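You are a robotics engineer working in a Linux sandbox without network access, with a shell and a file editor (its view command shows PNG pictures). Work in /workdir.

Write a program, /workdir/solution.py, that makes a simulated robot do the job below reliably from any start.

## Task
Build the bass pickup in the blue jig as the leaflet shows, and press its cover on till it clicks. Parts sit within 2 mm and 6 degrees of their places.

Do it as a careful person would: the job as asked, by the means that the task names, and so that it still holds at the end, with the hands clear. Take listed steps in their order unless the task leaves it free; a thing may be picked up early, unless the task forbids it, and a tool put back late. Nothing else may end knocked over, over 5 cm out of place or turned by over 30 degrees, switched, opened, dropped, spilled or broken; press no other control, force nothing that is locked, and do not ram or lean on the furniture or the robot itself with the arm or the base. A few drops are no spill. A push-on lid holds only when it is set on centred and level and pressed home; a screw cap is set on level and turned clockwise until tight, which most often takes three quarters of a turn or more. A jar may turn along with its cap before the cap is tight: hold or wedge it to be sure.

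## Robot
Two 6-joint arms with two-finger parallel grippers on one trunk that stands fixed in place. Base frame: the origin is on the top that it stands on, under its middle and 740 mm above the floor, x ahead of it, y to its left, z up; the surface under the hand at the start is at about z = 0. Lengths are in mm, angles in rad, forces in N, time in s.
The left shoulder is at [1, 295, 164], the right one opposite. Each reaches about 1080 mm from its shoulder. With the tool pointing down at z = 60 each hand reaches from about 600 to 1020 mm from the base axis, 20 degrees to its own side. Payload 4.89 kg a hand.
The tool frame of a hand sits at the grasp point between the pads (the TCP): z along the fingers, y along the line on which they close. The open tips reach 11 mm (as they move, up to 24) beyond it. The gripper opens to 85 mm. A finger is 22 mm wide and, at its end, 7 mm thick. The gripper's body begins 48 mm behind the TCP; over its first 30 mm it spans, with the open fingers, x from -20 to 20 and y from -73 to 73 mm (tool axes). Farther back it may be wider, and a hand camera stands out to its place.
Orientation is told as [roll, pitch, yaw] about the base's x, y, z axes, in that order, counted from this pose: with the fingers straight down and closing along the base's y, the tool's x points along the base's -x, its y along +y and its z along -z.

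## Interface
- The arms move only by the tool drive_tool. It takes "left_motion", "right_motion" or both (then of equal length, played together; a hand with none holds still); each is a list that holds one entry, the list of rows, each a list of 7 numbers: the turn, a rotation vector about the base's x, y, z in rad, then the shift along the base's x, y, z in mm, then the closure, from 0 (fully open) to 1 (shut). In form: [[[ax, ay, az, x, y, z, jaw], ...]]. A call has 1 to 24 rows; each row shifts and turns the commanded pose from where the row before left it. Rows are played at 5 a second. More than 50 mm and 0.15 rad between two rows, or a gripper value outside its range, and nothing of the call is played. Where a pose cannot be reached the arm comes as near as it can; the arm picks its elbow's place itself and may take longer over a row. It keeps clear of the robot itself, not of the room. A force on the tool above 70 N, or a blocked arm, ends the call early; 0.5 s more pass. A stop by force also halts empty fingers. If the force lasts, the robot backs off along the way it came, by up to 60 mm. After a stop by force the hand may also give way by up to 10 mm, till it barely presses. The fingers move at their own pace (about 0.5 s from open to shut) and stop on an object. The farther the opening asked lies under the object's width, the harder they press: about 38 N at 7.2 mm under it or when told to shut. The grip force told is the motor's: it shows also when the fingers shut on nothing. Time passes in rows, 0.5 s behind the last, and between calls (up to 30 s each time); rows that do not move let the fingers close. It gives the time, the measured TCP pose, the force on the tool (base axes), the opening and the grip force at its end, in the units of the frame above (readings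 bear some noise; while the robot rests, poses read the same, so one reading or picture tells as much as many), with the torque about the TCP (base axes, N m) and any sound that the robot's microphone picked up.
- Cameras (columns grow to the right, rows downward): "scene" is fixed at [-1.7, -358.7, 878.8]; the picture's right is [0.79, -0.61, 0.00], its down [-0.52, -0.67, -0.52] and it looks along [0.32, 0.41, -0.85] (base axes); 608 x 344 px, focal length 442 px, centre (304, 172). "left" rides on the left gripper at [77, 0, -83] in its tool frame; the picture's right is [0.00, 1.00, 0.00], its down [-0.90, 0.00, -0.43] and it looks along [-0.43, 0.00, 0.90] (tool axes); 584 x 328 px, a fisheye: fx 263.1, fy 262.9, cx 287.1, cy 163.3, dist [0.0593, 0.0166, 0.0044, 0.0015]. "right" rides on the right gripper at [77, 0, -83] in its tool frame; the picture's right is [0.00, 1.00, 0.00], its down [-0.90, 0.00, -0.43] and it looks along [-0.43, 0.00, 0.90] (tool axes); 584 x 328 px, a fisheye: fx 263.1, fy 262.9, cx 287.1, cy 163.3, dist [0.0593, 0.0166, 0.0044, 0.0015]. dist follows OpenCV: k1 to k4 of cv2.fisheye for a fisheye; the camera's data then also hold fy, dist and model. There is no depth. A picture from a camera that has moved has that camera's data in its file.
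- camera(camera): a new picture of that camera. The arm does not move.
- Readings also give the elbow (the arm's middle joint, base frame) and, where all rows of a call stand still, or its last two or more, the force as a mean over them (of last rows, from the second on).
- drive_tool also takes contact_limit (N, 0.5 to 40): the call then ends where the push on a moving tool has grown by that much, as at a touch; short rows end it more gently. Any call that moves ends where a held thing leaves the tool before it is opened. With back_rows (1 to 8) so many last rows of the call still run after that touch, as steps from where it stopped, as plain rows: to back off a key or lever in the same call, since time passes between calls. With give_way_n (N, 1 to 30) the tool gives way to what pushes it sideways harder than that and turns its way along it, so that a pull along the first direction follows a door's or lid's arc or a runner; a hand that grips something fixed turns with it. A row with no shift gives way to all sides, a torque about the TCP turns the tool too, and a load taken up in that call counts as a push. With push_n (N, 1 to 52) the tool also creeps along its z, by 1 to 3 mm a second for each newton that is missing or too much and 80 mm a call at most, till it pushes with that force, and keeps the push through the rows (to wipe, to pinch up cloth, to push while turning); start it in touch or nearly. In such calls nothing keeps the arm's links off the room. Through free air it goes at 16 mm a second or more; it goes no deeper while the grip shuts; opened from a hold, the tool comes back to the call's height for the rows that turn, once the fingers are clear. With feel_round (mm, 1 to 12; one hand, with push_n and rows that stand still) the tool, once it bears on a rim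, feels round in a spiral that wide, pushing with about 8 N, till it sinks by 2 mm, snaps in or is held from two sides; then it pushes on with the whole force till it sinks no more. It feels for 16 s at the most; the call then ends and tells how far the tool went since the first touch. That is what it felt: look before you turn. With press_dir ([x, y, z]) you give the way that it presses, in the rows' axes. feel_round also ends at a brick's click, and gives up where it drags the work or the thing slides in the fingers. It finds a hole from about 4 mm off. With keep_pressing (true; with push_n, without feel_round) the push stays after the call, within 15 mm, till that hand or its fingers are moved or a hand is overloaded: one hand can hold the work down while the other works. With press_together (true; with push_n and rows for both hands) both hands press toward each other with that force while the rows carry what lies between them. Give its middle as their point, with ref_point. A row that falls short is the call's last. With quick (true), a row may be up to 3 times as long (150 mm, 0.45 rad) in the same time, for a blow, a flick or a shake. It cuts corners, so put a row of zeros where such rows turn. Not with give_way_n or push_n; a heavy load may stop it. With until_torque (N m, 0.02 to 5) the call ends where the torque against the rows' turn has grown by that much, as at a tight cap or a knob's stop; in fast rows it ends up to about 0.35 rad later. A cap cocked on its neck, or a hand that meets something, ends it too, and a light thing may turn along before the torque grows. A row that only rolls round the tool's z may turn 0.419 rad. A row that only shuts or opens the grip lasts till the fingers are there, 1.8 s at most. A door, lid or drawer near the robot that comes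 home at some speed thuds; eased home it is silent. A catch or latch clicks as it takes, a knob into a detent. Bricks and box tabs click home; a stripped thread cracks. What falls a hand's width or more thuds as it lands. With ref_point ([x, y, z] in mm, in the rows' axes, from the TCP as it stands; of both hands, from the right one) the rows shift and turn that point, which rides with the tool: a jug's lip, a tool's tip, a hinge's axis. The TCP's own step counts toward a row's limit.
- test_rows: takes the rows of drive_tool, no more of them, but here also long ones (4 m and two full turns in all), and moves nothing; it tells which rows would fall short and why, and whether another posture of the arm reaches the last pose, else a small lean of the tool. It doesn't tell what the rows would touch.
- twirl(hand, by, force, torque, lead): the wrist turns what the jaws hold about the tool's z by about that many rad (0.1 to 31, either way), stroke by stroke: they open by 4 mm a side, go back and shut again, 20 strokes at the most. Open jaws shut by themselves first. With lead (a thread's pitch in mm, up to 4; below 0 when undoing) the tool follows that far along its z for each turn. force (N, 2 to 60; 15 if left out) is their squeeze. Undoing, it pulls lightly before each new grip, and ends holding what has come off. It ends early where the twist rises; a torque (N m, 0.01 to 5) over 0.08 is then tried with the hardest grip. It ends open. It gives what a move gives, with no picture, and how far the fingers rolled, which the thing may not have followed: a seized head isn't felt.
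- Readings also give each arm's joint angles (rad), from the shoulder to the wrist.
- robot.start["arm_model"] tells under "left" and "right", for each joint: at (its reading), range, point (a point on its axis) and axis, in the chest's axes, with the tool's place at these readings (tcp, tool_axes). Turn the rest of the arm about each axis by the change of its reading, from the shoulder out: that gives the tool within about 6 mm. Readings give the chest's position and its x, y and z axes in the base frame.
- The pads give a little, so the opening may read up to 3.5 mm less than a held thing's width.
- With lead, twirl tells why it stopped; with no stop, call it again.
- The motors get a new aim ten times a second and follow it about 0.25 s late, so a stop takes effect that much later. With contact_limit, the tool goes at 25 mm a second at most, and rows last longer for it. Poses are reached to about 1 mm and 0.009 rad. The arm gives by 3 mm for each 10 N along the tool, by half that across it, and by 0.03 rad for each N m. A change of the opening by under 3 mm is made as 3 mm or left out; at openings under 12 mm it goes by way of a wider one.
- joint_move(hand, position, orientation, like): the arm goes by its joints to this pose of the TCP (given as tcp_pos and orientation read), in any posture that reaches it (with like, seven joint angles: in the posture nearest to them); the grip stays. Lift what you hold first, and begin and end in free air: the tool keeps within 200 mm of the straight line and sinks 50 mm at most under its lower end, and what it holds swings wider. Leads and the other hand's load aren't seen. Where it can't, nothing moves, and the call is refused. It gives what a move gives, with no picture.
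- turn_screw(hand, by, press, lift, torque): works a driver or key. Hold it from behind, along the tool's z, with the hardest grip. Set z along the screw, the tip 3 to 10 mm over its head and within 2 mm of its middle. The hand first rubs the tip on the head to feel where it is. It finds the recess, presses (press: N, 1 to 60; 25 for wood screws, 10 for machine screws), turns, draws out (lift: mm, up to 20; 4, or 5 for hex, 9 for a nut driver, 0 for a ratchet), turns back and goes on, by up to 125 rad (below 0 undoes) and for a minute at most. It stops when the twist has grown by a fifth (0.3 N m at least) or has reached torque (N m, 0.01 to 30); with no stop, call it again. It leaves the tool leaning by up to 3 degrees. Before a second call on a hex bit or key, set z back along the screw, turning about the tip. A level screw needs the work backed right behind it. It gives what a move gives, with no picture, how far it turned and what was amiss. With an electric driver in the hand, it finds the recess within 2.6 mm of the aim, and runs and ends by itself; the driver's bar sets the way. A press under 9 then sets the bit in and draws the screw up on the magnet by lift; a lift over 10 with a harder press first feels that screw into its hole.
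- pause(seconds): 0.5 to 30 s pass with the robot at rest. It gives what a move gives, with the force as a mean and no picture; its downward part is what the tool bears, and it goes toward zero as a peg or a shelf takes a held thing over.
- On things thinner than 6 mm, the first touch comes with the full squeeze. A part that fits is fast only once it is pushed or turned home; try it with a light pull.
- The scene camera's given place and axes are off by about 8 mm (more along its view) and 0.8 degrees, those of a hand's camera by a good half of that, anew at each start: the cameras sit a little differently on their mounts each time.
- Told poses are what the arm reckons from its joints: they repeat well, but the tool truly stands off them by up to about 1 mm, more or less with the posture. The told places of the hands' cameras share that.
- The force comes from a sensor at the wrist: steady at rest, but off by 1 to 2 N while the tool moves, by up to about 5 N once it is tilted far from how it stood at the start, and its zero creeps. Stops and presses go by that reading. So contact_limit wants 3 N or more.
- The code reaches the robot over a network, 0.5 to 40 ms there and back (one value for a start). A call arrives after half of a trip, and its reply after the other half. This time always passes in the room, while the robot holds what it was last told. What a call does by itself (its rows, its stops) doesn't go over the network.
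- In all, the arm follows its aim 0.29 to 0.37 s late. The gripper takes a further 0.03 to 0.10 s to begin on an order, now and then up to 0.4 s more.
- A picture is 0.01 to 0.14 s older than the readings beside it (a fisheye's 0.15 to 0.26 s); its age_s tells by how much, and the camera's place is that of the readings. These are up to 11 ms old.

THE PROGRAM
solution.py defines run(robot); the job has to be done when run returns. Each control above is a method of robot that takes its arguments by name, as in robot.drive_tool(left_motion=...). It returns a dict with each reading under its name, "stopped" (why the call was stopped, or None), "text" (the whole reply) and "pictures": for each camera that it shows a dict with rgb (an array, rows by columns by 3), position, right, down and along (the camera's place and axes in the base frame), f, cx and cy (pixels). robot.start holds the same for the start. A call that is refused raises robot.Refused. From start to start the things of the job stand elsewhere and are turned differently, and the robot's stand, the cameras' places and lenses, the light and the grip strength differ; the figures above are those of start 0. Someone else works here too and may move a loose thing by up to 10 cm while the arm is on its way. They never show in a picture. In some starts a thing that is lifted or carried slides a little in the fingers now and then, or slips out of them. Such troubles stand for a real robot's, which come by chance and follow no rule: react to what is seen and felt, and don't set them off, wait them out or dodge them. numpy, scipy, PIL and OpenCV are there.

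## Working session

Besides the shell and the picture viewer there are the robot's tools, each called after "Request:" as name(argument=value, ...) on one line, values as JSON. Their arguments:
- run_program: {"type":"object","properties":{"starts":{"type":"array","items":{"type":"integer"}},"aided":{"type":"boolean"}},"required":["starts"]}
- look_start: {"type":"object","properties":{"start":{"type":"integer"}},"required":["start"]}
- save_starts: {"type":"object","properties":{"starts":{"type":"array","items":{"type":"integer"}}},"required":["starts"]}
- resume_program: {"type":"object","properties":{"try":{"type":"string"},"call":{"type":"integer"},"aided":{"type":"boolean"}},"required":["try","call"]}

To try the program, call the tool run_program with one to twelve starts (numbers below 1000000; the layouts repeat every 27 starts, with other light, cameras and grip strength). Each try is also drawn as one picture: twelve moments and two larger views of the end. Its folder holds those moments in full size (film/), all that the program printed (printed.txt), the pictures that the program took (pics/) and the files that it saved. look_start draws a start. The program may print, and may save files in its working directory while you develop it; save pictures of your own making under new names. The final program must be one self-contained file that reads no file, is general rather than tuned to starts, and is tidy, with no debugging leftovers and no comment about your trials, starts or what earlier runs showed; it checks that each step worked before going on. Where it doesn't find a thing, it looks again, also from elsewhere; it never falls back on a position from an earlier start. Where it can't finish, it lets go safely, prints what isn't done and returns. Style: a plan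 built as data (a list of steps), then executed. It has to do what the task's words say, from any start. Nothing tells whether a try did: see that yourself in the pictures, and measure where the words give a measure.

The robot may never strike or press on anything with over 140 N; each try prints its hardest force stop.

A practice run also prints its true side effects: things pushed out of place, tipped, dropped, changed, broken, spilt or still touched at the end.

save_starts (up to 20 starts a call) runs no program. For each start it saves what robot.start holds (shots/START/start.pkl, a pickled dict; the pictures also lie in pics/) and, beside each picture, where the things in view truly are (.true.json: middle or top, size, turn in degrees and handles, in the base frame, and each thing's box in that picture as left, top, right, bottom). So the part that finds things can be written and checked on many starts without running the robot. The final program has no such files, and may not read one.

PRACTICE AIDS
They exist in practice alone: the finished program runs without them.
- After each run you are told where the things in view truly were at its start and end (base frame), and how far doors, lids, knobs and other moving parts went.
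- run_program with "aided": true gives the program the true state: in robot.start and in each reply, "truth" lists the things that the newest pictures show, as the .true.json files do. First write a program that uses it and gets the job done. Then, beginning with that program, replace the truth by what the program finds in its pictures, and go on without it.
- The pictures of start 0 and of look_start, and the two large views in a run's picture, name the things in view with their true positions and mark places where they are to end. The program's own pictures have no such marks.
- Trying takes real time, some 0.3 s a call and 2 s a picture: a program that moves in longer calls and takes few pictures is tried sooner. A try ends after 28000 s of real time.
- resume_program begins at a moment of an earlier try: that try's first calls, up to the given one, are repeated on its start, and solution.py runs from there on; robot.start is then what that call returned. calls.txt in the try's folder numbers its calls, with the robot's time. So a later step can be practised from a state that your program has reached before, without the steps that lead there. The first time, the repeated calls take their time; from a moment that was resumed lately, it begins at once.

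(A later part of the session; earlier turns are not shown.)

```bash
cd /workdir && cat src/4_finding.py src/5_grips.py
```

```text
# ---------------------------------------------------------------- finding things in pictures

# How far a thing may be from a guess, along and about its own axes.
LYING_LEVEL = (2.5, 2.5, 0.3, 0.003, 0.003, 0.04)
LYING_ASKEW = (3, 3, 3, 0.12, 0.08, 0.05)
LYING_TUMBLED = (3, 3, 3, 0.2, 0.12, 0.05)


def views_of(thing, views, others=(), most=4):
    """The pictures that show a thing best."""
    def worth(view):
        return len(visible_edges(thing, view, others)[0]) / norm(view.eye - thing.position) ** 2
    ranked = sorted(((worth(view), k) for k, view in enumerate(views)), reverse=True)
    return [views[k] for value, k in ranked[:most] if value > 0.15 * ranked[0][0]]


def colour_of(thing, view, others):
    points = apply(thing.frame, thing.shape.face)
    points = points[view.shows(points, [other for other in others if other is not thing])]
    return np.median(view.sample(view.project(points)[None])[0], 0) if len(points) > 3 else None


def has_its_colour(thing, views, others=()):
    """Whether a thing's top has the right colour in any picture; glare may spoil it in some."""
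    for colour in (colour_of(thing, view, others) for view in views):
        if colour is not None:
            red, green, blue = np.log(colour + 10)
            grey = abs(red - blue) < 0.2
            if {PLATE: green - blue > 0.5 and red - green < 0.48 * (green - blue),
                    SPACER: grey and colour[1] > 120, COVER: colour[1] < 100}.get(thing.shape.kind, grey):
                return True
    return False


def has_room(thing, others):
    """Whether a thing neither sticks in the bench nor in anything large."""
    points = apply(thing.frame, skin(thing.shape.boxes, 6))
    return min(points[:, 2].min(), gaps(points, [other for other in others if other.shape is not POLE]).min()) > -3


def pin_down(thing, views, others):
    """Fit a thing to pictures as lying level, or askew where they clearly show it so."""
    home_in(thing, views, LYING_LEVEL, others, tries=250)
    fit([thing], views, LYING_LEVEL, others)
    level = agreement([thing], views, others)
    if level < 0.85:
        askew = Thing(thing.shape, thing.frame)
        home_in(askew, views, LYING_ASKEW, others, rounds=5)
        fit([askew], views, LYING_ASKEW, others)
        if agreement([askew], views, others) > level + 0.12:
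            thing.frame = askew.frame


def find_parts(shape, views, others, count, feet):
    """Up to so many more things of a shape that lie more or less level in the pictures, at one of
    several heights; the first of these is the likeliest."""
    guesses = [(merit, Thing(shape, place), view) for view in views
               for merit, place in match_outline(shape, view, Chart(view.middle()[:2], (190, 190), 1.5), feet[0])]
    found, tried = [], []
    for _, thing, view in sorted(guesses, key=lambda guess: -guess[0]):
        known = [*others, *found]
        if len(found) == count or len(tried) > count + 8:
            break
        taken = tried + [other.position for other in known if other.shape.kind is shape or feet[0] < JIG.high[2] / 2]
        if any(norm(thing.position[:2] - place[:2]) < 8 for place in taken) or not has_its_colour(thing, [view], known):
            continue
        tried.append(thing.position)
        near = views_of(thing, views, known)
        way = (view.eye - thing.position) / (view.eye[2] - thing.position[2] - shape.face[0, 2])
        frames = np.array([frame(*way * (foot - feet[0])) @ thing.frame for foot in feet])
        thing.frame = frames[support(thing, frames, near, known, 2.0).argmax()]
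        pin_down(thing, near, known)
        if (tilt_of(thing.frame) < 0.45 and has_room(thing, others)
                and agreement([thing], near, known) > 0.6 and has_its_colour(thing, near, known)):
            found.append(thing)
    return found


def find_tumbled(shape, views, grounds, things):
    """A list of one flat part that leans or stands on its side, or of none. Only those edges count
    that nothing known accounts for."""
    views = [view.without(grounds, things) for view in views]
    guesses = [(merit, place, view.eye) for view in views
               for merit, place in match_outline(shape, view, Chart(view.middle()[:2], (190, 190), 1.5), 12.0)]
    middle, top = frame(z=shape.face[0, 2] / 2), shape.face[0, 2] / 2 + 12
    steps = nudge(np.random.default_rng(0).normal(size=(500, 6)) * [4, 3, 0, 0, 0, 0.04])
    found, tried = [], []
    for _, place, eye in sorted(guesses, key=lambda guess: -guess[0]):
        if len(tried) == 5 or any(norm(place[:3, 3] - other) < 8 for other in tried):
            continue
        tried.append(place[:3, 3])
        places = place @ middle @ steps
        places[:, :3, 3] += np.linspace(-12, 45, len(steps))[:, None] * (eye - place[:3, 3]) / (eye[2] - top)
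        near, starts = views_of(Thing(shape, place), views, things), []
        for roll, pitch in itertools.product(np.arange(-3, 5) * np.pi / 8, (0, -0.25, 0.25)):
            frames = places @ frame(roll=roll, pitch=pitch) @ inv(middle)
            merits = support(Thing(TUMBLED[shape], frames[len(frames) // 2]), frames, near, [], 2.0, most=60)
            starts.append((merits.max(), Thing(TUMBLED[shape], frames[merits.argmax()])))
        for _, thing in sorted(starts, key=lambda start: -start[0])[:4]:
            home_in(thing, near, LYING_TUMBLED, things, rounds=6)
            fit([thing], near, LYING_TUMBLED, things)
            if has_room(thing, things):
                found.append((agreement([thing], near, things), thing))
    return [thing for merit, thing in sorted(found, key=lambda item: -item[0])[:1] if merit > 0.5]


def in_rack_hole(trays, points, radius):
    return (norm(apply(inv(trays.frame), points)[:, None, :2] - RACK_HOLES, axis=2) < radius).any(1)


def ground(grounds, points):
    """The height of what lies under points: the bench or one of the grounds. The first of these is
    the trays, whose rack has holes."""
    height = np.zeros(len(points))
    for thing in grounds:
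        local, boxes = apply(inv(thing.frame), points)[:, None, :2], thing.shape.boxes
        over = ((local > boxes[:, 0, :2]) & (local < boxes[:, 1, :2])).all(2)
        height = np.maximum(height, (over * (boxes[:, 1, 2] + thing.position[2])).max(1))
    return np.where(in_rack_hole(grounds[0], points, POLE_RADIUS + 1) & (height < RACK_TOP + 1), TRAY_TOP, height)


def resting(grounds, things, places, attitudes):
    """The frames of pole pieces at level places and in attitudes (tilt and its bearing), let down
    to the ground. Those that would stick in something or topple over are left out."""
    turns = Rotation.from_euler("yz", attitudes).as_matrix()
    frames = np.tile(np.eye(4), (len(places), len(turns), 1, 1))
    frames[..., :3, :3], frames[..., :2, 3] = turns, places[:, None]
    frames = frames.reshape(-1, 4, 4)
    half, radius = POLE_LONG / 2, POLE_RADIUS
    upright, flat = frames[:, 2, 2] > 0.9999, frames[:, 2, 2] < 0.01
    foot = np.c_[radius * ~upright, np.zeros(len(frames)), -half * ~flat]
    foot = frames[:, :3, 3] + np.einsum("nij,nj->ni", frames[:, :3, :3], foot)
    frames[:, 2, 3] = ground(grounds, foot) - foot[:, 2]
    outline = np.vstack([ring(0, 0, z, radius, 6, (-0.52, 5.76))[:, :3] for z in (-half, 0, half)]
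                        + [[(radius, 0, z) for z in np.linspace(-half, half, 9)], [(0, 0, -half)]])
    points = apply(frames, outline)
    gap = gaps(points.reshape(-1, 3), [grounds[0], *things], 3.0).reshape(points.shape[:2])
    gap = np.minimum(gap, points[..., 2])
    across = ((points - frames[:, None, :3, 3])[..., :2] * (foot - frames[:, :3, 3])[:, None, :2]).sum(2) <= 0
    propped = upright | flat | ((gap < 1) & across & (points[..., 2] > points[..., 2].min(1)[:, None] + 3)).any(1)
    racked = in_rack_hole(grounds[0], apply(frames, [(0, 0, -half)])[:, 0], 2.5) & (frames[:, 2, 2] > 0.9)
    return frames[((gap.min(1) > -1) & propped) | racked]


def pole_merit(frames, views, things, blur):
    """How well pole pieces at many frames would lie on the pictures' edges, from -1 to 1. Their top
    rim, lower rim and flanks count, and for those that lie, the streaks of the mirrored room."""
    half = POLE_LONG / 2
    streaks = [line((x, y, -half), (x, y, half), 6, 3) for x, y, *_ in ring(0, 0, 0, POLE_RADIUS, 8, (-1.2, 1.2))]
    edges = np.vstack([POLE.edges] + streaks)
    rims, flanks = edges[:, 5] == 0, (edges[:, 5] != 0) & (edges[:, 0] == 0)
    kinds = np.array([rims & (edges[:, 2] > 0), rims & (edges[:, 2] < 0), flanks, ~rims & ~flanks])
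    upright, lying = np.array([(0.55, 0.13, 0.32, 0), (0.28, 0.22, 0.28, 0.22)]) @ (kinds / kinds.sum(1, keepdims=True))
    shares = lying + (upright - lying) * frames[:, 2, 2:3] ** 2
    total, weights = np.zeros(len(frames)), np.zeros(len(frames))
    for view in views:
        away = norm(frames[:, :3, 3] - view.eye, axis=1)
        weight = (150 / away) ** 2 * (away < 340) * view.sees(frames[:, :3, 3], things)
        for batch in np.array_split(np.flatnonzero(weight), np.count_nonzero(weight) // 3000 + 1):
            if len(batch):
                _, pixels, normals = trace(view, facing(POLE, frames[batch], view.eye), edges)
                total[batch] += weight[batch] * (edge_support(view, pixels, normals, blur) * shares[batch]).sum(1)
        weights += weight
    return total / (weights + 0.25)


def busy_places(views, grounds, things, chart):
    """For each place of a chart, how much the pictures show edges that run more than one way."""
    points = chart.points(0)
    points[..., 2] = np.maximum(ground(grounds, points.reshape(-1, 3)).reshape(points.shape[:2]) + 4, 11)
    total, weights = 0, 0.15
    for view in views:
        edges = view.edge_map(0)
        busy = cv2.GaussianBlur(norm(edges, axis=2), (0, 0), 5) - norm(view.edge_map(5), axis=2)
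        away = norm(points - view.eye, axis=2)
        weight = (150 / away) ** 2 * (away < 340) * view.sees(points.reshape(-1, 3), things).reshape(away.shape)
        total, weights = total + weight * np.sqrt(view.sample(view.project(points), busy).clip(0)), weights + weight
    return total / weights


def attitude_of(place):
    return tilt_of(place), np.arctan2(place[1, 2], place[0, 2])


def pin_down_pole(place, views, grounds, things):
    """The best frame for a pole piece near a guess, and its merit."""
    for size in (1, 0.35):
        tilt, bearing = attitude_of(place)
        steps = size * np.linspace(-1, 1, 5)
        tilts = [tilt] if tilt < 0.05 or tilt > 1.55 else np.clip(tilt + 0.16 * steps, 0.2, 1.35)
        attitudes = list(itertools.product(tilts, [0] if tilt < 0.05 else bearing + 0.2 * steps))
        places = Chart(place[:2, 3], (1.5 * size, 1.5 * size), 0.5 * size).points(0)[..., :2].reshape(-1, 2)
        frames = np.vstack([[place], resting(grounds, things, places, attitudes)])
        merits = pole_merit(frames, views, things, 0.8)
        place = frames[merits.argmax()]
    return merits.max(), place


def find_poles(views, grounds, things, chart, count):
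    """Up to so many pole pieces within a chart, however they stand, lean or lie, with their merits."""
    views = [view.without(grounds, things) for view in views]
    busy = ndimage.grey_closing(busy_places(views, grounds, things, chart), int(18 / chart.cell))
    places = chart.points(0)[busy >= max(0.35, np.sort(busy.ravel())[-min(1500, busy.size)])][:, :2]
    attitudes = [(tilt, turn * np.pi * k / number) for k in range(18) for tilt, turn, number in (
        (0, 0, 1), (0.33, 2, 8), (0.6, 2, 12), (0.87, 2, 16), (1.14, 2, 16), (np.pi / 2, 1, 12)) if k < number]
    if not len(places):
        return []
    frames = np.vstack([resting(grounds, things, some, attitudes) for some in np.array_split(places, len(places) // 100 + 1)])
    merits = pole_merit(frames, views, things, 1.2)
    found = []
    while len(frames) and merits.max() > 0.11 and len(found) < count + 6:
        near = norm(frames[:, :3, 3] - frames[merits.argmax(), :3, 3], axis=1) < 9.5
        kinds = np.digitize(frames[:, 2, 2], [0.01, 0.9999])
        fits = [pin_down_pole(frames[np.where(near & (kinds == kind), merits, -1).argmax()], views, grounds, things)
                for kind in set(kinds[near])]
        merit, place = max(fits, key=lambda item: item[0] - 0.04 * (0.01 < item[1][2, 2] < 0.9999))
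        found.append((merit, Thing(POLE, place)))
        rest = ~near & (norm(frames[:, :3, 3] - place[:3, 3], axis=1) > 9.5)
        frames, merits = frames[rest], merits[rest]
    return sorted(found, key=lambda item: -item[0])


def find_cloth(views, bench):
    """The room that the red cloth may take, as far as no picture shows it empty."""
    cell = 12.0
    chart, heights = Chart(bench.position[:2], (360, 660), cell), np.arange(cell / 2, 175, cell)
    points = np.stack([chart.points(z) for z in heights], 2)
    red, clear = np.zeros(points.shape[:3]), np.zeros(points.shape[:3], bool)
    for view in views:
        mask = ndimage.binary_closing(np.pad(view.cloth, 20, "edge"), iterations=8)
        mask = ndimage.binary_fill_holes(mask)[20:-20, 20:-20]
        seen = view.shows(points.reshape(-1, 3)).reshape(red.shape)
        pixels = view.project(points).reshape(len(chart.xs), -1, 2)
        hit = view.sample(pixels, mask.astype(np.float32)).reshape(red.shape) > 0.5
        red, clear = red + (seen & hit), clear | (seen & ~hit)
    labels, count = ndimage.label(np.logical_and.accumulate((red >= 2) & ~clear, 2))
    if not count:
        return []
    body = labels == np.bincount(labels.ravel())[1:].argmax() + 1
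    boxes = [box(chart.xs[i] + np.array([-cell, cell]) / 2, chart.ys[np.flatnonzero(body[i, :, k])[[0, -1]]],
                 (0, heights[k] + cell))
             for i in range(len(chart.xs)) for k in range(0, len(heights), 2) if body[i, :, k].any()]
    return [Thing(Shape("cloth", boxes), np.eye(4))] if boxes else []


def lettering(jig, side, views, others):
    """How much white lettering one long side of the jig shows; None if no picture shows that side."""
    points = apply(jig.frame, skin([box(50, (50.3 * side,) * 2, (6, 14))], 0.7))
    def frontal(view):
        toward = view.eye - points.mean(0)
        return side * toward @ jig.frame[:3, 1] / norm(toward) ** 2 * view.shows(points[::9], others).mean() ** 3
    view = max(views, key=frontal)
    if frontal(view) < 1 / 900:
        return None
    red = view.sample(view.project(points[view.shows(points, others)])[None])[0, :, 0]
    return np.log((np.percentile(red, 90) + 10) / (np.percentile(red, 20) + 10))
# ---------------------------------------------------------------- choosing grips

# `direct` tells whether a part so held may go straight to its seat.
Grasp = namedtuple("Grasp", "cost hand width opening direct")
HOVER = 45.0            # how far short of a thing the hand stops to look at it
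GRIP_DEPTHS = {PLATE: (5.0, 4.0, 3.3), SPACER: (4.5,), MAGNET: (4.0,), COIL: (5.0,), COVER: (11.0, 7.0)}
HALF_TURNS = (np.eye(4), frame(yaw=np.pi))
POLE_REACH = tip_reach(2 * POLE_RADIUS)
STEEPEST = 1.1          # how far the hand leans to take a lying pole piece by its end


def flat_grasps(thing):
    """Sets of ways to take a flat part across its width. It is held near its top, so that the
    fingers leave room for its neighbours in the jig. Where they cannot get under the baseplate's
    thin edge, they take it by the two pins at one of its ends. A part that stands on its side is
    taken across its thickness."""
    kind, roll = thing.shape.kind, np.arctan2(thing.frame[2, 1], thing.frame[2, 2])
    top, wide, holds = kind.face[0, 2], width_of(kind), []
    asides = {end * aside for aside in (0, 6, 12, 20, 30, 40, 50) for end in SIDES if aside < kind.high[0]}
    if abs(roll) < 0.95:
        holds += [(2 * rank + abs(aside) / 5, frame(x=aside, z=top - depth), wide, abs(aside) <= 20)
                  for rank, depth in enumerate(GRIP_DEPTHS[kind]) for aside in asides]
    if kind is PLATE:
        holds += [(6, frame(x=(PIN_X - inward) * end, z=top + 4), 2 * (ROW_Y + PIN_RADIUS), True)
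                  for end in SIDES for inward in (2, -3)]
    elif abs(roll) > 0.6:
        flank = frame(z=top / 2, roll=-np.sign(roll) * np.pi / 2)
        holds += [(8 + abs(aside) / 5, flank @ frame(x=aside, z=wide / 2 - 6), top, False) for aside in asides]
    for (cost, tips, width, direct), turn in itertools.product(holds, HALF_TURNS):
        hand = thing.frame @ tips @ frame(z=tip_reach(width)) @ turn
        yield [Grasp(cost + (play < 8), hand, width, width + play, direct and thing.shape is kind) for play in (12, 6.5)]


def foot_room(x, z, slant):
    """How high the finger tips would stay over the bench if they stood a pole piece on it, whose
    middle lies at x and z from theirs. Nil at a slant at which the rest of the hand would not."""
    return (POLE_LONG / 2 - 11 * abs(np.sin(slant)) - x * np.sin(slant) - z * np.cos(slant)) * (-1.1 < slant < 0.62)


def pole_grasps(pole):
    """Sets of ways to take a pole piece, one for each attitude of the hand. Best is a grip from above
    on an upright one; next, one by which it can be stood up; last, one by which to lay it elsewhere:
    across it or by both its ends."""
    tilt, bearing = attitude_of(pole.frame)
    upright = tilt < 0.05
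    x, z = (ticks.ravel() for ticks in np.meshgrid(np.arange(-16, 16.1), np.arange(-8, 4, 0.5)))
    along = np.linspace(-POLE_LONG / 2, POLE_LONG / 2, 77)
    if upright:
        attitudes = itertools.product(np.arange(16) * np.pi / 8, (0, -0.2, 0.2, 0.45, 0.7))
    else:
        attitudes = itertools.product((bearing, bearing + np.pi), np.arange(-0.6, STEEPEST + 0.05, 0.1))
    for yaw, pitch in attitudes:
        slant = wrap(tilt * np.cos(yaw - bearing) - pitch, np.pi)
        on_pad = (abs(x[:, None] + along * np.sin(slant)) < 10) & (z[:, None] + along * np.cos(slant) > 1)
        contact, foot = POLE_LONG * on_pad.mean(1), foot_room(x, z, slant)
        direct = upright & (abs(slant) < 0.25) & (foot > 10.5)
        costs = np.select([contact < 3, direct, foot > 2, contact > 6],
                          [np.inf, 6 * abs(slant) + abs(contact - 4.2) + 0.2 * abs(x) + 0.3 * (14 - foot).clip(0),
                           10 + 3 * abs(slant) + (6 - contact).clip(0) + (5 - foot).clip(0) + 0.1 * abs(x),
                           26 + 4 * abs(pitch) + 0.3 * (14 - contact).clip(0) + 0.1 * abs(x)], np.inf)
        attitude = frame(*pole.position, pitch=pitch, yaw=yaw)
        yield [Grasp(costs[k] + (play < 8), attitude @ nudge([-x[k], 0, POLE_REACH - z[k], 0, 0, 0]),
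                     2 * POLE_RADIUS, 2 * POLE_RADIUS + play, direct[k])
               for k in np.argsort(costs)[:30 if upright else 250] if costs[k] < np.inf for play in (11, 6.5)]
    for side, pitch in itertools.product(SIDES if tilt > 1.5 else (), (0, -0.25, 0.25, 0.5, 0.75)):
        attitude = frame(*pole.position, pitch=pitch, yaw=bearing + side * np.pi / 2)
        yield [Grasp(34 + 4 * abs(pitch) + 0.3 * abs(aside) + high + (play < 8),
                     attitude @ frame(x=aside, z=POLE_REACH + high - 3), POLE_LONG, POLE_LONG + play, False)
               for aside in (0, -4, 4, -8, 8) for high in (0, 1, 2) for play in (11, 6.5)]


def backed(pose, by):
    """A hand's pose drawn back along its fingers."""
    return np.r_[spot(frame(*pose), (0, 0, by)), pose[3:]]


def roomy_grasps(thing, others):
    """Of each set of ways to take a thing, the best for which the hand has room."""
    found = []
    near, close = ([other for other in others if gaps(thing.position[None], [other], far)[0] < far] for far in (330, 90))
    for grasps in filter(None, pole_grasps(thing) if thing.shape is POLE else flat_grasps(thing)):
        tips = [apply(grasp.hand, swept_tips(grasp.width, grasp.opening)) for grasp in grasps]
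        rooms = np.minimum.reduceat(gaps(np.vstack(tips), close, 8.0), np.cumsum([0, *map(len, tips[:-1])]))
        roomy = [grasp._replace(cost=grasp.cost + 6 / (1 + max(room, 0)))
                 for grasp, room in zip(grasps, rooms) if room > 0.4]
        for grasp in sorted(roomy, key=lambda grasp: grasp.cost)[:4]:
            points = hand_skin(grasp.opening)
            points = points[points[:, 2] > 9 - POLE_REACH]
            if gaps(apply(grasp.hand, np.vstack([points, points + [0, 0, HOVER / 2]])), near, 8.0).min() > 1:
                found.append(grasp)
                break
    return found


def ways_out(thing, others, bearings):
    """Level shifts, the shortest first, by which a thing would slide to where a hand has room for it."""
    outline = apply(thing.frame, skin(thing.shape.boxes, 6))
    allowed = np.minimum(gaps(outline, others), 0) - 1.2
    ways = [np.array([np.cos(bearing), np.sin(bearing), 0]) for bearing in bearings]
    for length in range(10, 121, 10):
        ways = [way for way in ways if all((gaps(outline + (length + more) * way, others) > allowed).all() for more in (-5, 0, 5))]
        for way in ways:
            if roomy_grasps(Thing(thing.shape, frame(*(length - 5) * way) @ thing.frame), others):
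                yield (length + 5) * way


def touches(thing):
    """The frames of an upright hand whose shut finger tips would bear on a thing's top."""
    outline = apply(thing.frame, skin(thing.shape.boxes[:1] if thing.shape.kind is PLATE else thing.shape.boxes, 3))
    middle = (outline.min(0) + outline.max(0)) / 2
    for aside, turn in itertools.product((0, -4, 4, -7, 7), range(4)):
        hand = frame(*middle[:2], yaw=yaw_of(thing.frame)) @ frame(y=aside, yaw=(turn + 1) * np.pi / 2)
        under = (abs(apply(inv(hand), outline)[:, :2]) < (10, 6)).all(1)
        if under.any():
            yield hand @ frame(z=outline[under, 2].max() + tip_reach(0))
```

```bash
cd /workdir && sed -n 28,140p src/2_vision.py
```

```text
        self.bend = np.array(picture["dist"]) if picture.get("model") == "fisheye" else None
        self.told, self.arm, self.fingers = camera_frame(picture), arm, []
        self.slack = np.eye(4)
        self.edge_maps, self.outlines_only = {}, False
        if arm is not None:
            self.rgb = np.minimum(self.rgb / arm.tint, 255 / arm.tint.max())
            self.hand = self.told @ inv(arm.camera)
            grown = np.array(finger_boxes(opening)) + np.array([-1.0, 1.0])[:, None] * [1.2, 0.3, 1.2]
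            self.fingers = [Thing(Shape("fingers", grown), self.hand)]

    @property
    def frame(self):
        return self.told if self.arm is None else self.told @ self.arm.mount @ self.slack

    @property
    def eye(self):
        return self.frame[:3, 3]

    def middle(self):
        """The point of the bench in the middle of the part of the picture that no finger hides."""
        way = self.frame[:3, :3] @ [0, -0.15, 1]
        return self.eye - way * self.eye[2] / min(way[2], -0.5)

    def project(self, points):
        place = self.frame
        local = (points - place[:3, 3]) @ place[:3, :3]
        aside = np.hypot(local[..., 0], local[..., 1]) + 1e-9
        angle = np.arctan2(aside, local[..., 2])
        if self.bend is None:
            radius = np.tan(np.minimum(angle, 1.4))
        else:
            radius = angle * (1 + angle ** 2 * np.polyval(self.bend[::-1], angle ** 2))
        return local[..., :2] * (radius / aside)[..., None] * self.focal + self.centre

    def inside(self, pixels, border=4):
        size = np.array(self.rgb.shape[1::-1])
        within = ((pixels > border) & (pixels < size - 1 - border)).all(-1)
        return within if self.bend is None else within & (norm(pixels - self.centre, axis=-1) < 300)

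    def shows(self, points, things=()):
        return self.inside(self.project(points)) & ~hidden(points, self.eye, [*things, *self.fingers])

    def sees(self, points, things=()):
        """Which points it shows, and not behind the cloth."""
        column, row = np.clip(self.project(points).round(), 0, np.array(self.rgb.shape[1::-1]) - 1).astype(int).T
        return self.shows(points, things) & ~self.cloth[row, column]

    def sample(self, pixels, image=None, how=cv2.INTER_LINEAR):
        """The picture's values at a table of pixels."""
        return cv2.remap(self.rgb if image is None else image, pixels.astype(np.float32), None, how,
                         borderMode=cv2.BORDER_REPLICATE)

    def edge_map(self, blur):
        if blur not in self.edge_maps:
            self.edge_maps[blur] = cv2.GaussianBlur(self.edge_map(0), (0, 0), blur) if blur else edge_map(self.rgb)
        return self.edge_maps[blur]

    def colours(self):
        """The logarithms of the red, the green and the blue."""
        return np.moveaxis(np.log(cv2.GaussianBlur(self.rgb, (0, 0), 1) + 8), 2, 0)

    def cloth(self):
        """Where the picture shows the red cloth."""
        red, green, blue = self.colours()
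        return ndimage.binary_opening((red - green > 0.36) & (green - blue < 0.35 * (red - green)), np.ones((5, 5)))

    def blueness(self):
        """The same picture in black and white: white where it is blue."""
        red, _, blue = self.colours()
        result = copy.copy(self)
        result.rgb = np.dstack([np.interp(blue - red, [0.08, 0.2], [0, 255]).astype(np.float32)] * 3)
        result.edge_maps, result.outlines_only = {}, True
        return result

    def without(self, grounds, things):
        """The same picture, blind to the cloth, to things and to the known edges and empty holes of
        what they lie on."""
        blind = self.cloth.astype(np.uint8)
        for thing in [*things, *self.fingers]:
            for solid in thing.shape.boxes if thing not in grounds else ():
                pixels = self.project(apply(thing.frame, skin([solid], 15)))
                cv2.fillConvexPoly(blind, cv2.convexHull(pixels.round().astype(np.int32)), 1)
        known = np.zeros(blind.shape + (2,), np.float32)
        for ground in grounds:
            for hole in ground.shape.holes:
                _, pixels, normals = trace(self, ground.frame, ring(*hole, POLE_RADIUS + 0.15, 16))
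                clear = edge_support(self, pixels + np.array([-1, 0, 1])[:, None, None] * normals, normals, 0).max(0)
                if ndimage.uniform_filter1d(clear, 4, mode="wrap").min() > 0.5:
                    cv2.fillConvexPoly(blind, cv2.convexHull(pixels.round().astype(np.int32)), 1)
            _, pixels, normals = trace(self, ground.frame, visible_edges(ground, self, grounds[1:])[0])
            for pixel, normal in zip(pixels, normals):
                ends = [tuple(int(16 * v) for v in pixel + 4 * side * normal[::-1] * [-1, 1]) for side in SIDES]
                cv2.line(known, *ends, (normal[0] ** 2 - normal[1] ** 2, 2 * normal[0] * normal[1]), 3, shift=4)
        edges = self.edge_map(0) * (1 - cv2.dilate(blind, np.ones((5, 5))))[..., None]
        result = copy.copy(self)
        result.edge_maps = {0: edges * ((unit(edges) * known).sum(2, keepdims=True) < 0.7)}
        return result


def edge_map(rgb):
    """For each pixel an edge's doubled direction, of length 1 for a clear edge and 0 for none."""
    image = cv2.GaussianBlur(np.log(rgb + 25), (0, 0), 0.8)
    across, down = (cv2.Sobel(image, -1, dx, 1 - dx, scale=1 / 8) for dx in (1, 0))
    doubled = np.dstack([(across ** 2 - down ** 2).sum(2), 2 * (across * down).sum(2)])
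    return doubled / (norm(doubled, axis=2, keepdims=True) + 0.035 ** 2)


def facing(shape, frames, eye):
    """The frames of a round shape turned about its axis, and end for end, to face the eye."""
    if not shape.round:
        return frames
    toward = eye - frames[..., :3, 3]
```

```bash
cd /workdir && cat src/6_scout.py
```

```text
# ---------------------------------------------------------------- looking round

# Where to look, in the bench's frame: x, y, the camera's distance, the hand's yaw and pitch.
TOUR = [(-70, 205, 200, 0, 0.25), (60, 215, 230, 0, 0), (40, 220, 230, -1.57, 0.1),
        (40, -120, 210, -1.57, 0.25), (-110, -130, 200, -1.57, 0.25), (-150, -190, 200, 0, 0.25),
        (-210, -320, 220, 0, 0.5), (-130, -310, 200, 0, 0.25), (-120, -270, 210, 1.57, 0.25),
        (40, -250, 230, 1.57, 0.25), (10, -280, 230, 0, 0.1), (70, -190, 220, 0, 0)]
SWEEP = [(-190, 40, 0), (-80, 60, 1.57), (50, 60, 0), (50, 180, 1.57), (-70, 190, 0), (-190, 170, 1.57),
         (-190, 310, 0), (-70, 310, 1.57), (60, 310, 0), (60, 430, 1.57), (-70, 430, 0), (-190, 430, 1.57)]
ROUND_THE_JIG = [(190, 0, 0), (190, -0.9, 0.5), (170, -1.9, 0.1), (190, -2.6, 0.4), (190, 0.9, 0.5), (170, 1.9, 0.1)]
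STOCK = {COVER: 1, PLATE: 1, SPACER: 2, COIL: 2, MAGNET: 2, POLE: 10}
LEFT_TRAY = (PLATE, SPACER, MAGNET)

# How far a thing may be from where it was, along and about its own axes.
ON_THE_BENCH = (2.0, 2.0, 0.5, 0.002, 0.002, 0.02)
IN_ITS_PLAY = np.array([0.6, 0.6, 1e-4, 1e-6, 1e-6, 0.007])


class Scout:
    """Takes the pictures and keeps track of where the jig and the parts are."""

    def __init__(self, robot):
        self.rig = Rig(robot)
        self.arm = self.rig.arms["right"]
        self.built = {}
        self.mishaps = []       # places at which a part could not be taken

    def look(self):
        return self.rig.look(self.arm)

    def look_at(self, point, distance, yaw=None, pitch=0.25):
        """A list of one picture of a point, or of none if the hand cannot get there."""
        yaw = self.arm.aim[5] if yaw is None else yaw
        return [self.look()] if self.rig.face(self.arm, point, distance, yaw, pitch) else []

    def screens(self, *but):
        """What may hide something from a camera."""
        things = self.rig.loose + self.rig.body + [self.rig.leaflet]
        return [thing for thing in things if thing not in but and thing.shape.name != "cloth"]

    def stock(self, shape):
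        """The things of a shape that are known to lie about."""
        return [thing for thing in self.rig.loose if thing.shape.kind is shape and thing not in self.built.values()]

    def missing(self, shape):
        return STOCK[shape] - sum(thing.shape.kind is shape for thing in self.rig.loose)

    def find_bench(self):
        rig, pictures = self.rig, self.rig.robot.start["pictures"]
        views = [View(pictures["scene"])] + [View(pictures[name], arm) for name, arm in rig.arms.items()]
        place = find_trays(views)
        for name in ("left", "right"):
            rig.come_forward(rig.arms[name], place)
            rig.park(rig.arms[name])
        if place is None:
            views = [View(rig.robot.camera(camera="scene")["pictures"]["scene"])]
            place = find_trays(views + [rig.look(arm) for arm in rig.arms.values()])
        if place is None:
            raise Trouble("the trays are nowhere to be seen")
        rig.set_bench(place)

    def find_jig(self):
        """The jig's frame, give or take half a turn, and the pictures in which it was found."""
        bench, views = self.rig.bench.frame, []
        chart = Chart(spot(bench, (-60, 0, 0))[:2], (260, 300), 3)
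        screens = [self.rig.leaflet, *self.rig.body]
        for x, y in ((-20, 0), (-70, 120), (-70, -120), (-150, 0), (40, 120), (40, -120)):
            for view in self.look_at(spot(bench, (x, y, 0)), 300, 0.0):
                view.fingers += [copy.copy(self.arm.held)] if self.arm.held else []
                views.append(view)
                place = find_blue_jig(views, chart, screens)
                if place is not None:
                    return place, views
        raise Trouble("the jig is nowhere to be seen")

    def calibrate_camera(self):
        """Calibrate the camera of the arm in use on the jig. Tells the pictures taken for that."""
        arm, jig = self.arm, self.built["jig"]
        views = [view for distance, yaw, pitch in ROUND_THE_JIG
                 for view in self.look_at(spot(jig.frame, (0, 0, 25)), distance, yaw, pitch)]
        target, others = Thing(JIG, levelled(jig.frame)), self.screens(jig)
        calibrate(arm, [view.blueness() for view in views], [target], others, (24, 20, 16, 12, 8, 6, 5, 5))
        calibrate(arm, views, [target], others, (4, 3, 2.5, 2, 1.5, 1.25))
        if agreement([target], views, others) < 0.7:
            raise Trouble(f"the {arm.name} camera could not be calibrated")
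        shift(list(self.built.values()), target.frame)
        arm.calibrated = True
        return views

    def use(self, arm):
        self.arm = arm
        if not arm.calibrated:
            self.calibrate_camera()

    def tour(self):
        return [view for x, y, distance, yaw, pitch in TOUR
                for view in self.look_at(spot(self.rig.bench.frame, (x, y, TRAY_TOP)), distance, yaw, pitch)]

    def grounds(self, point):
        """What a pole piece at a point may lie on."""
        on_jig = gaps(np.array([point]), [self.built["jig"]], 60.0)[0] < 35
        return [self.rig.bench] + [thing for thing in self.built.values() if on_jig and thing.shape is not POLE]

    def inspect(self, pole, views=()):
        """Take a close look at a pole piece from two sides from which it shows. Tells whether it is one."""
        others, close = self.screens(pole), []

        def telling(views):
            return [view for view in views if view.sees(pole.position[None], others)[0]]

        for yaw in yaw_of(self.rig.bench.frame) + np.array([0, 1.57, -1.57, 3.14]):
            if len(close) < 2:
                close += telling(self.look_at(pole.position, 150, yaw, -0.1))
        pole.views = views_of(pole, telling(views), others, 2) + close
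        found = find_poles(pole.views, self.grounds(pole.position), others, Chart(pole.position[:2], (12, 12), 1.5), 1)
        if not found or found[0][0] < 0.17:
            return False
        pole.frame = found[0][1].frame
        return True

    def take_stock(self, shape, views, chart, on_jig=False):
        """Add the things of a shape that the pictures show and that are not known yet."""
        if shape is POLE:
            grounds = self.grounds(self.built["jig"].position) if on_jig else [self.rig.bench]
            for merit, pole in find_poles(views, grounds, self.screens(), chart, self.missing(POLE)):
                doubts = sum(norm(pole.position - place) < 7 for place in self.mishaps)
                sure = merit > 0.3 and tilt_of(pole.frame) < 0.05 and len(views) >= len(TOUR) / 2 and not doubts
                if self.missing(POLE) > 0 and doubts < 3 and (sure or self.inspect(pole, views)):
                    self.rig.loose.append(pole)
            return
        low = [TRAY_TOP, 0.0, BLOCK_TOP] if shape in (COIL, COVER) else [BLOCK_TOP, TRAY_TOP, 0.0]
        for feet in ([foot + np.array([0, -4, 4]) for foot in (34, 45, 23)] if on_jig else [low, [3, 0, 6, 20]]):
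            if self.missing(shape):
                self.rig.loose += find_parts(shape, views, self.screens(), self.missing(shape), feet)

    def face_the_label(self, views):
        """Turn the jig's frame so that its lettered side is toward -y, as in the leaflet."""
        jig = self.built["jig"]
        for side in (None, *SIDES):
            if side:
                views = views + self.look_at(spot(jig.frame, (0, 50 * side, 10)), 180,
                                             yaw_of(jig.frame) - side * np.pi / 2, -0.3)
            front, back = (lettering(jig, side, views, self.screens(jig)) for side in SIDES)
            if front is not None or back is not None:
                if (0.22 if front is None else front) < (0.22 if back is None else back):
                    jig.frame = jig.frame @ HALF_TURNS[1]
                return

    def survey(self):
        """Find the bench and the jig, calibrate the camera on them, and find the parts."""
        rig = self.rig
        self.find_bench()
        jig = self.built["jig"] = Thing(JIG, self.find_jig()[0])
        rig.loose.append(jig)
        of_jig, views = self.calibrate_camera(), self.tour()
        place = find_trays(of_jig + views)
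        trays = Thing(TRAYS, rig.bench.frame if place is None else place)
        home_in(trays, views, (4, 4, 0, 0, 0, 0.015), [jig], tries=300)
        calibrate(self.arm, of_jig + views, [jig, trays], [], (3, 2.5, 2, 1.5, 1.25))
        rig.set_bench(trays.frame)
        rig.loose += find_cloth(views, trays)
        self.face_the_label(of_jig + views)
        for shape in STOCK:
            self.take_stock(shape, views, Chart(spot(trays.frame, (-50, -220, 0))[:2], (240, 190), 2))

    def seek(self, shape, views, chart, on_jig=False):
        """Take stock when a flat part may have fallen, and so may lean or stand on its side."""
        loose, count = self.rig.loose, len(self.rig.loose)
        for high in sorted({False, on_jig}):
            if self.missing(shape):
                self.take_stock(shape, views, chart, high)
        if shape is not POLE:
            doubtful = [thing for thing in loose[count:]
                        if agreement([thing], views_of(thing, views), self.screens(thing)) < 0.8][-1:]
            if doubtful or self.missing(shape):
                for thing in find_tumbled(shape, views, self.grounds(self.built["jig"].position), self.screens(*doubtful)):
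                    if not doubtful or tilt_of(thing.frame) > 0.06:
                        loose[:] = [other for other in loose if other not in doubtful] + [thing]

    def search(self, shape, point):
        """Look for the missing things of a shape at a point, round it, and at last all over the bench."""
        views, (x0, y0, _), bench = [], point, self.rig.bench.frame
        on_jig = len(self.grounds([x0, y0, 0])) > 1
        for reach, stops in ((50, [(-30, 0, 0), (20, 35, 1.57), (20, -35, -1.57)]),
                             (170, [(90, 0, 0), (0, -90, -1.57), (-90, 0, 0), (0, 90, 1.57)])):
            views += [view for x, y, yaw in stops for view in self.look_at([x0 + x, y0 + y, 8 + 22 * on_jig], 190, yaw)]
            self.seek(shape, views, Chart((x0, y0), (reach, reach), 2), on_jig)
            if not self.missing(shape):
                return
        for side in sorted(SIDES, key=lambda side: -side * (y0 - bench[1, 3])):
            views = [view for x, y, yaw in SWEEP for view in self.look_at(spot(bench, (x, y * side, 0)), 230, yaw * side)]
            self.seek(shape, views, Chart(spot(bench, (-50, 240 * side, 0))[:2], (290, 300), 2))
            if not self.missing(shape):
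                return

    def relocate(self, thing, point):
        """Forget where a thing was, and search for it from a point."""
        self.rig.loose.remove(thing)
        self.search(thing.shape.kind, point)

    def review(self, shape):
        """When no thing of a shape can be taken: make sure of the pole pieces in the way, which may
        have been knocked elsewhere, and search for those things that are missing."""
        for pole in self.stock(POLE):
            if gaps(pole.position[None], self.stock(shape))[0] < 25 and not self.inspect(pole):
                self.rig.loose.remove(pole)
        if self.missing(shape):
            self.search(shape, spot(self.rig.bench.frame, (0, 205 if shape in LEFT_TRAY else -205, 0)))

    def confirm(self, thing):
        """Whether a thing still lies where it did, as far as a new picture tells; its frame is fitted to that."""
        others, before, view = self.screens(thing), thing.frame, self.look()
        if thing.shape is POLE:
            grounds = self.grounds(thing.position)
            blind = [each.without(grounds, others) for each in (view, *thing.views)]
            if view.sees(thing.position[None])[0] and pin_down_pole(before, blind[:1], grounds, others)[0] < 0.12:
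                return False
            thing.frame = pin_down_pole(before, blind, grounds, others)[1]
            return True
        home_in(thing, [view], (1.2, 1.2, 0.2, 0, 0, 0.02), others, tries=200)
        fit([thing], [view], (2, 2, 0.3, 0.004, 0.004, 0.03), others, expected=before)
        return agreement([thing], [view], others) > 0.45

    def refit(self, view, play):
        """Fit the jig and what is built in it to a picture: all as one, then the parts within a
        share of their play. Tells whether the jig still stands there."""
        jig, *parts = self.built.values()
        others, before = self.screens(), jig.frame
        fit([jig, *parts], [view], ON_THE_BENCH, others, expected=levelled(before))
        if agreement([jig, *parts], [view], others) < 0.4:
            shift([jig, *parts], before)
            return False
        if parts and play:
            fit(parts, [view], play * IN_ITS_PLAY, others)
        return True

    def follow_jig(self):
        """Find the jig again after it has been moved."""
        built, (place, views) = list(self.built.values()), self.find_jig()
        shift(built, place @ HALF_TURNS[int(place[:3, 0] @ built[0].frame[:3, 0] < 0)])
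        fit(built, views, ON_THE_BENCH, self.screens(self.arm.held), (4, 3, 2, 1.5))
```

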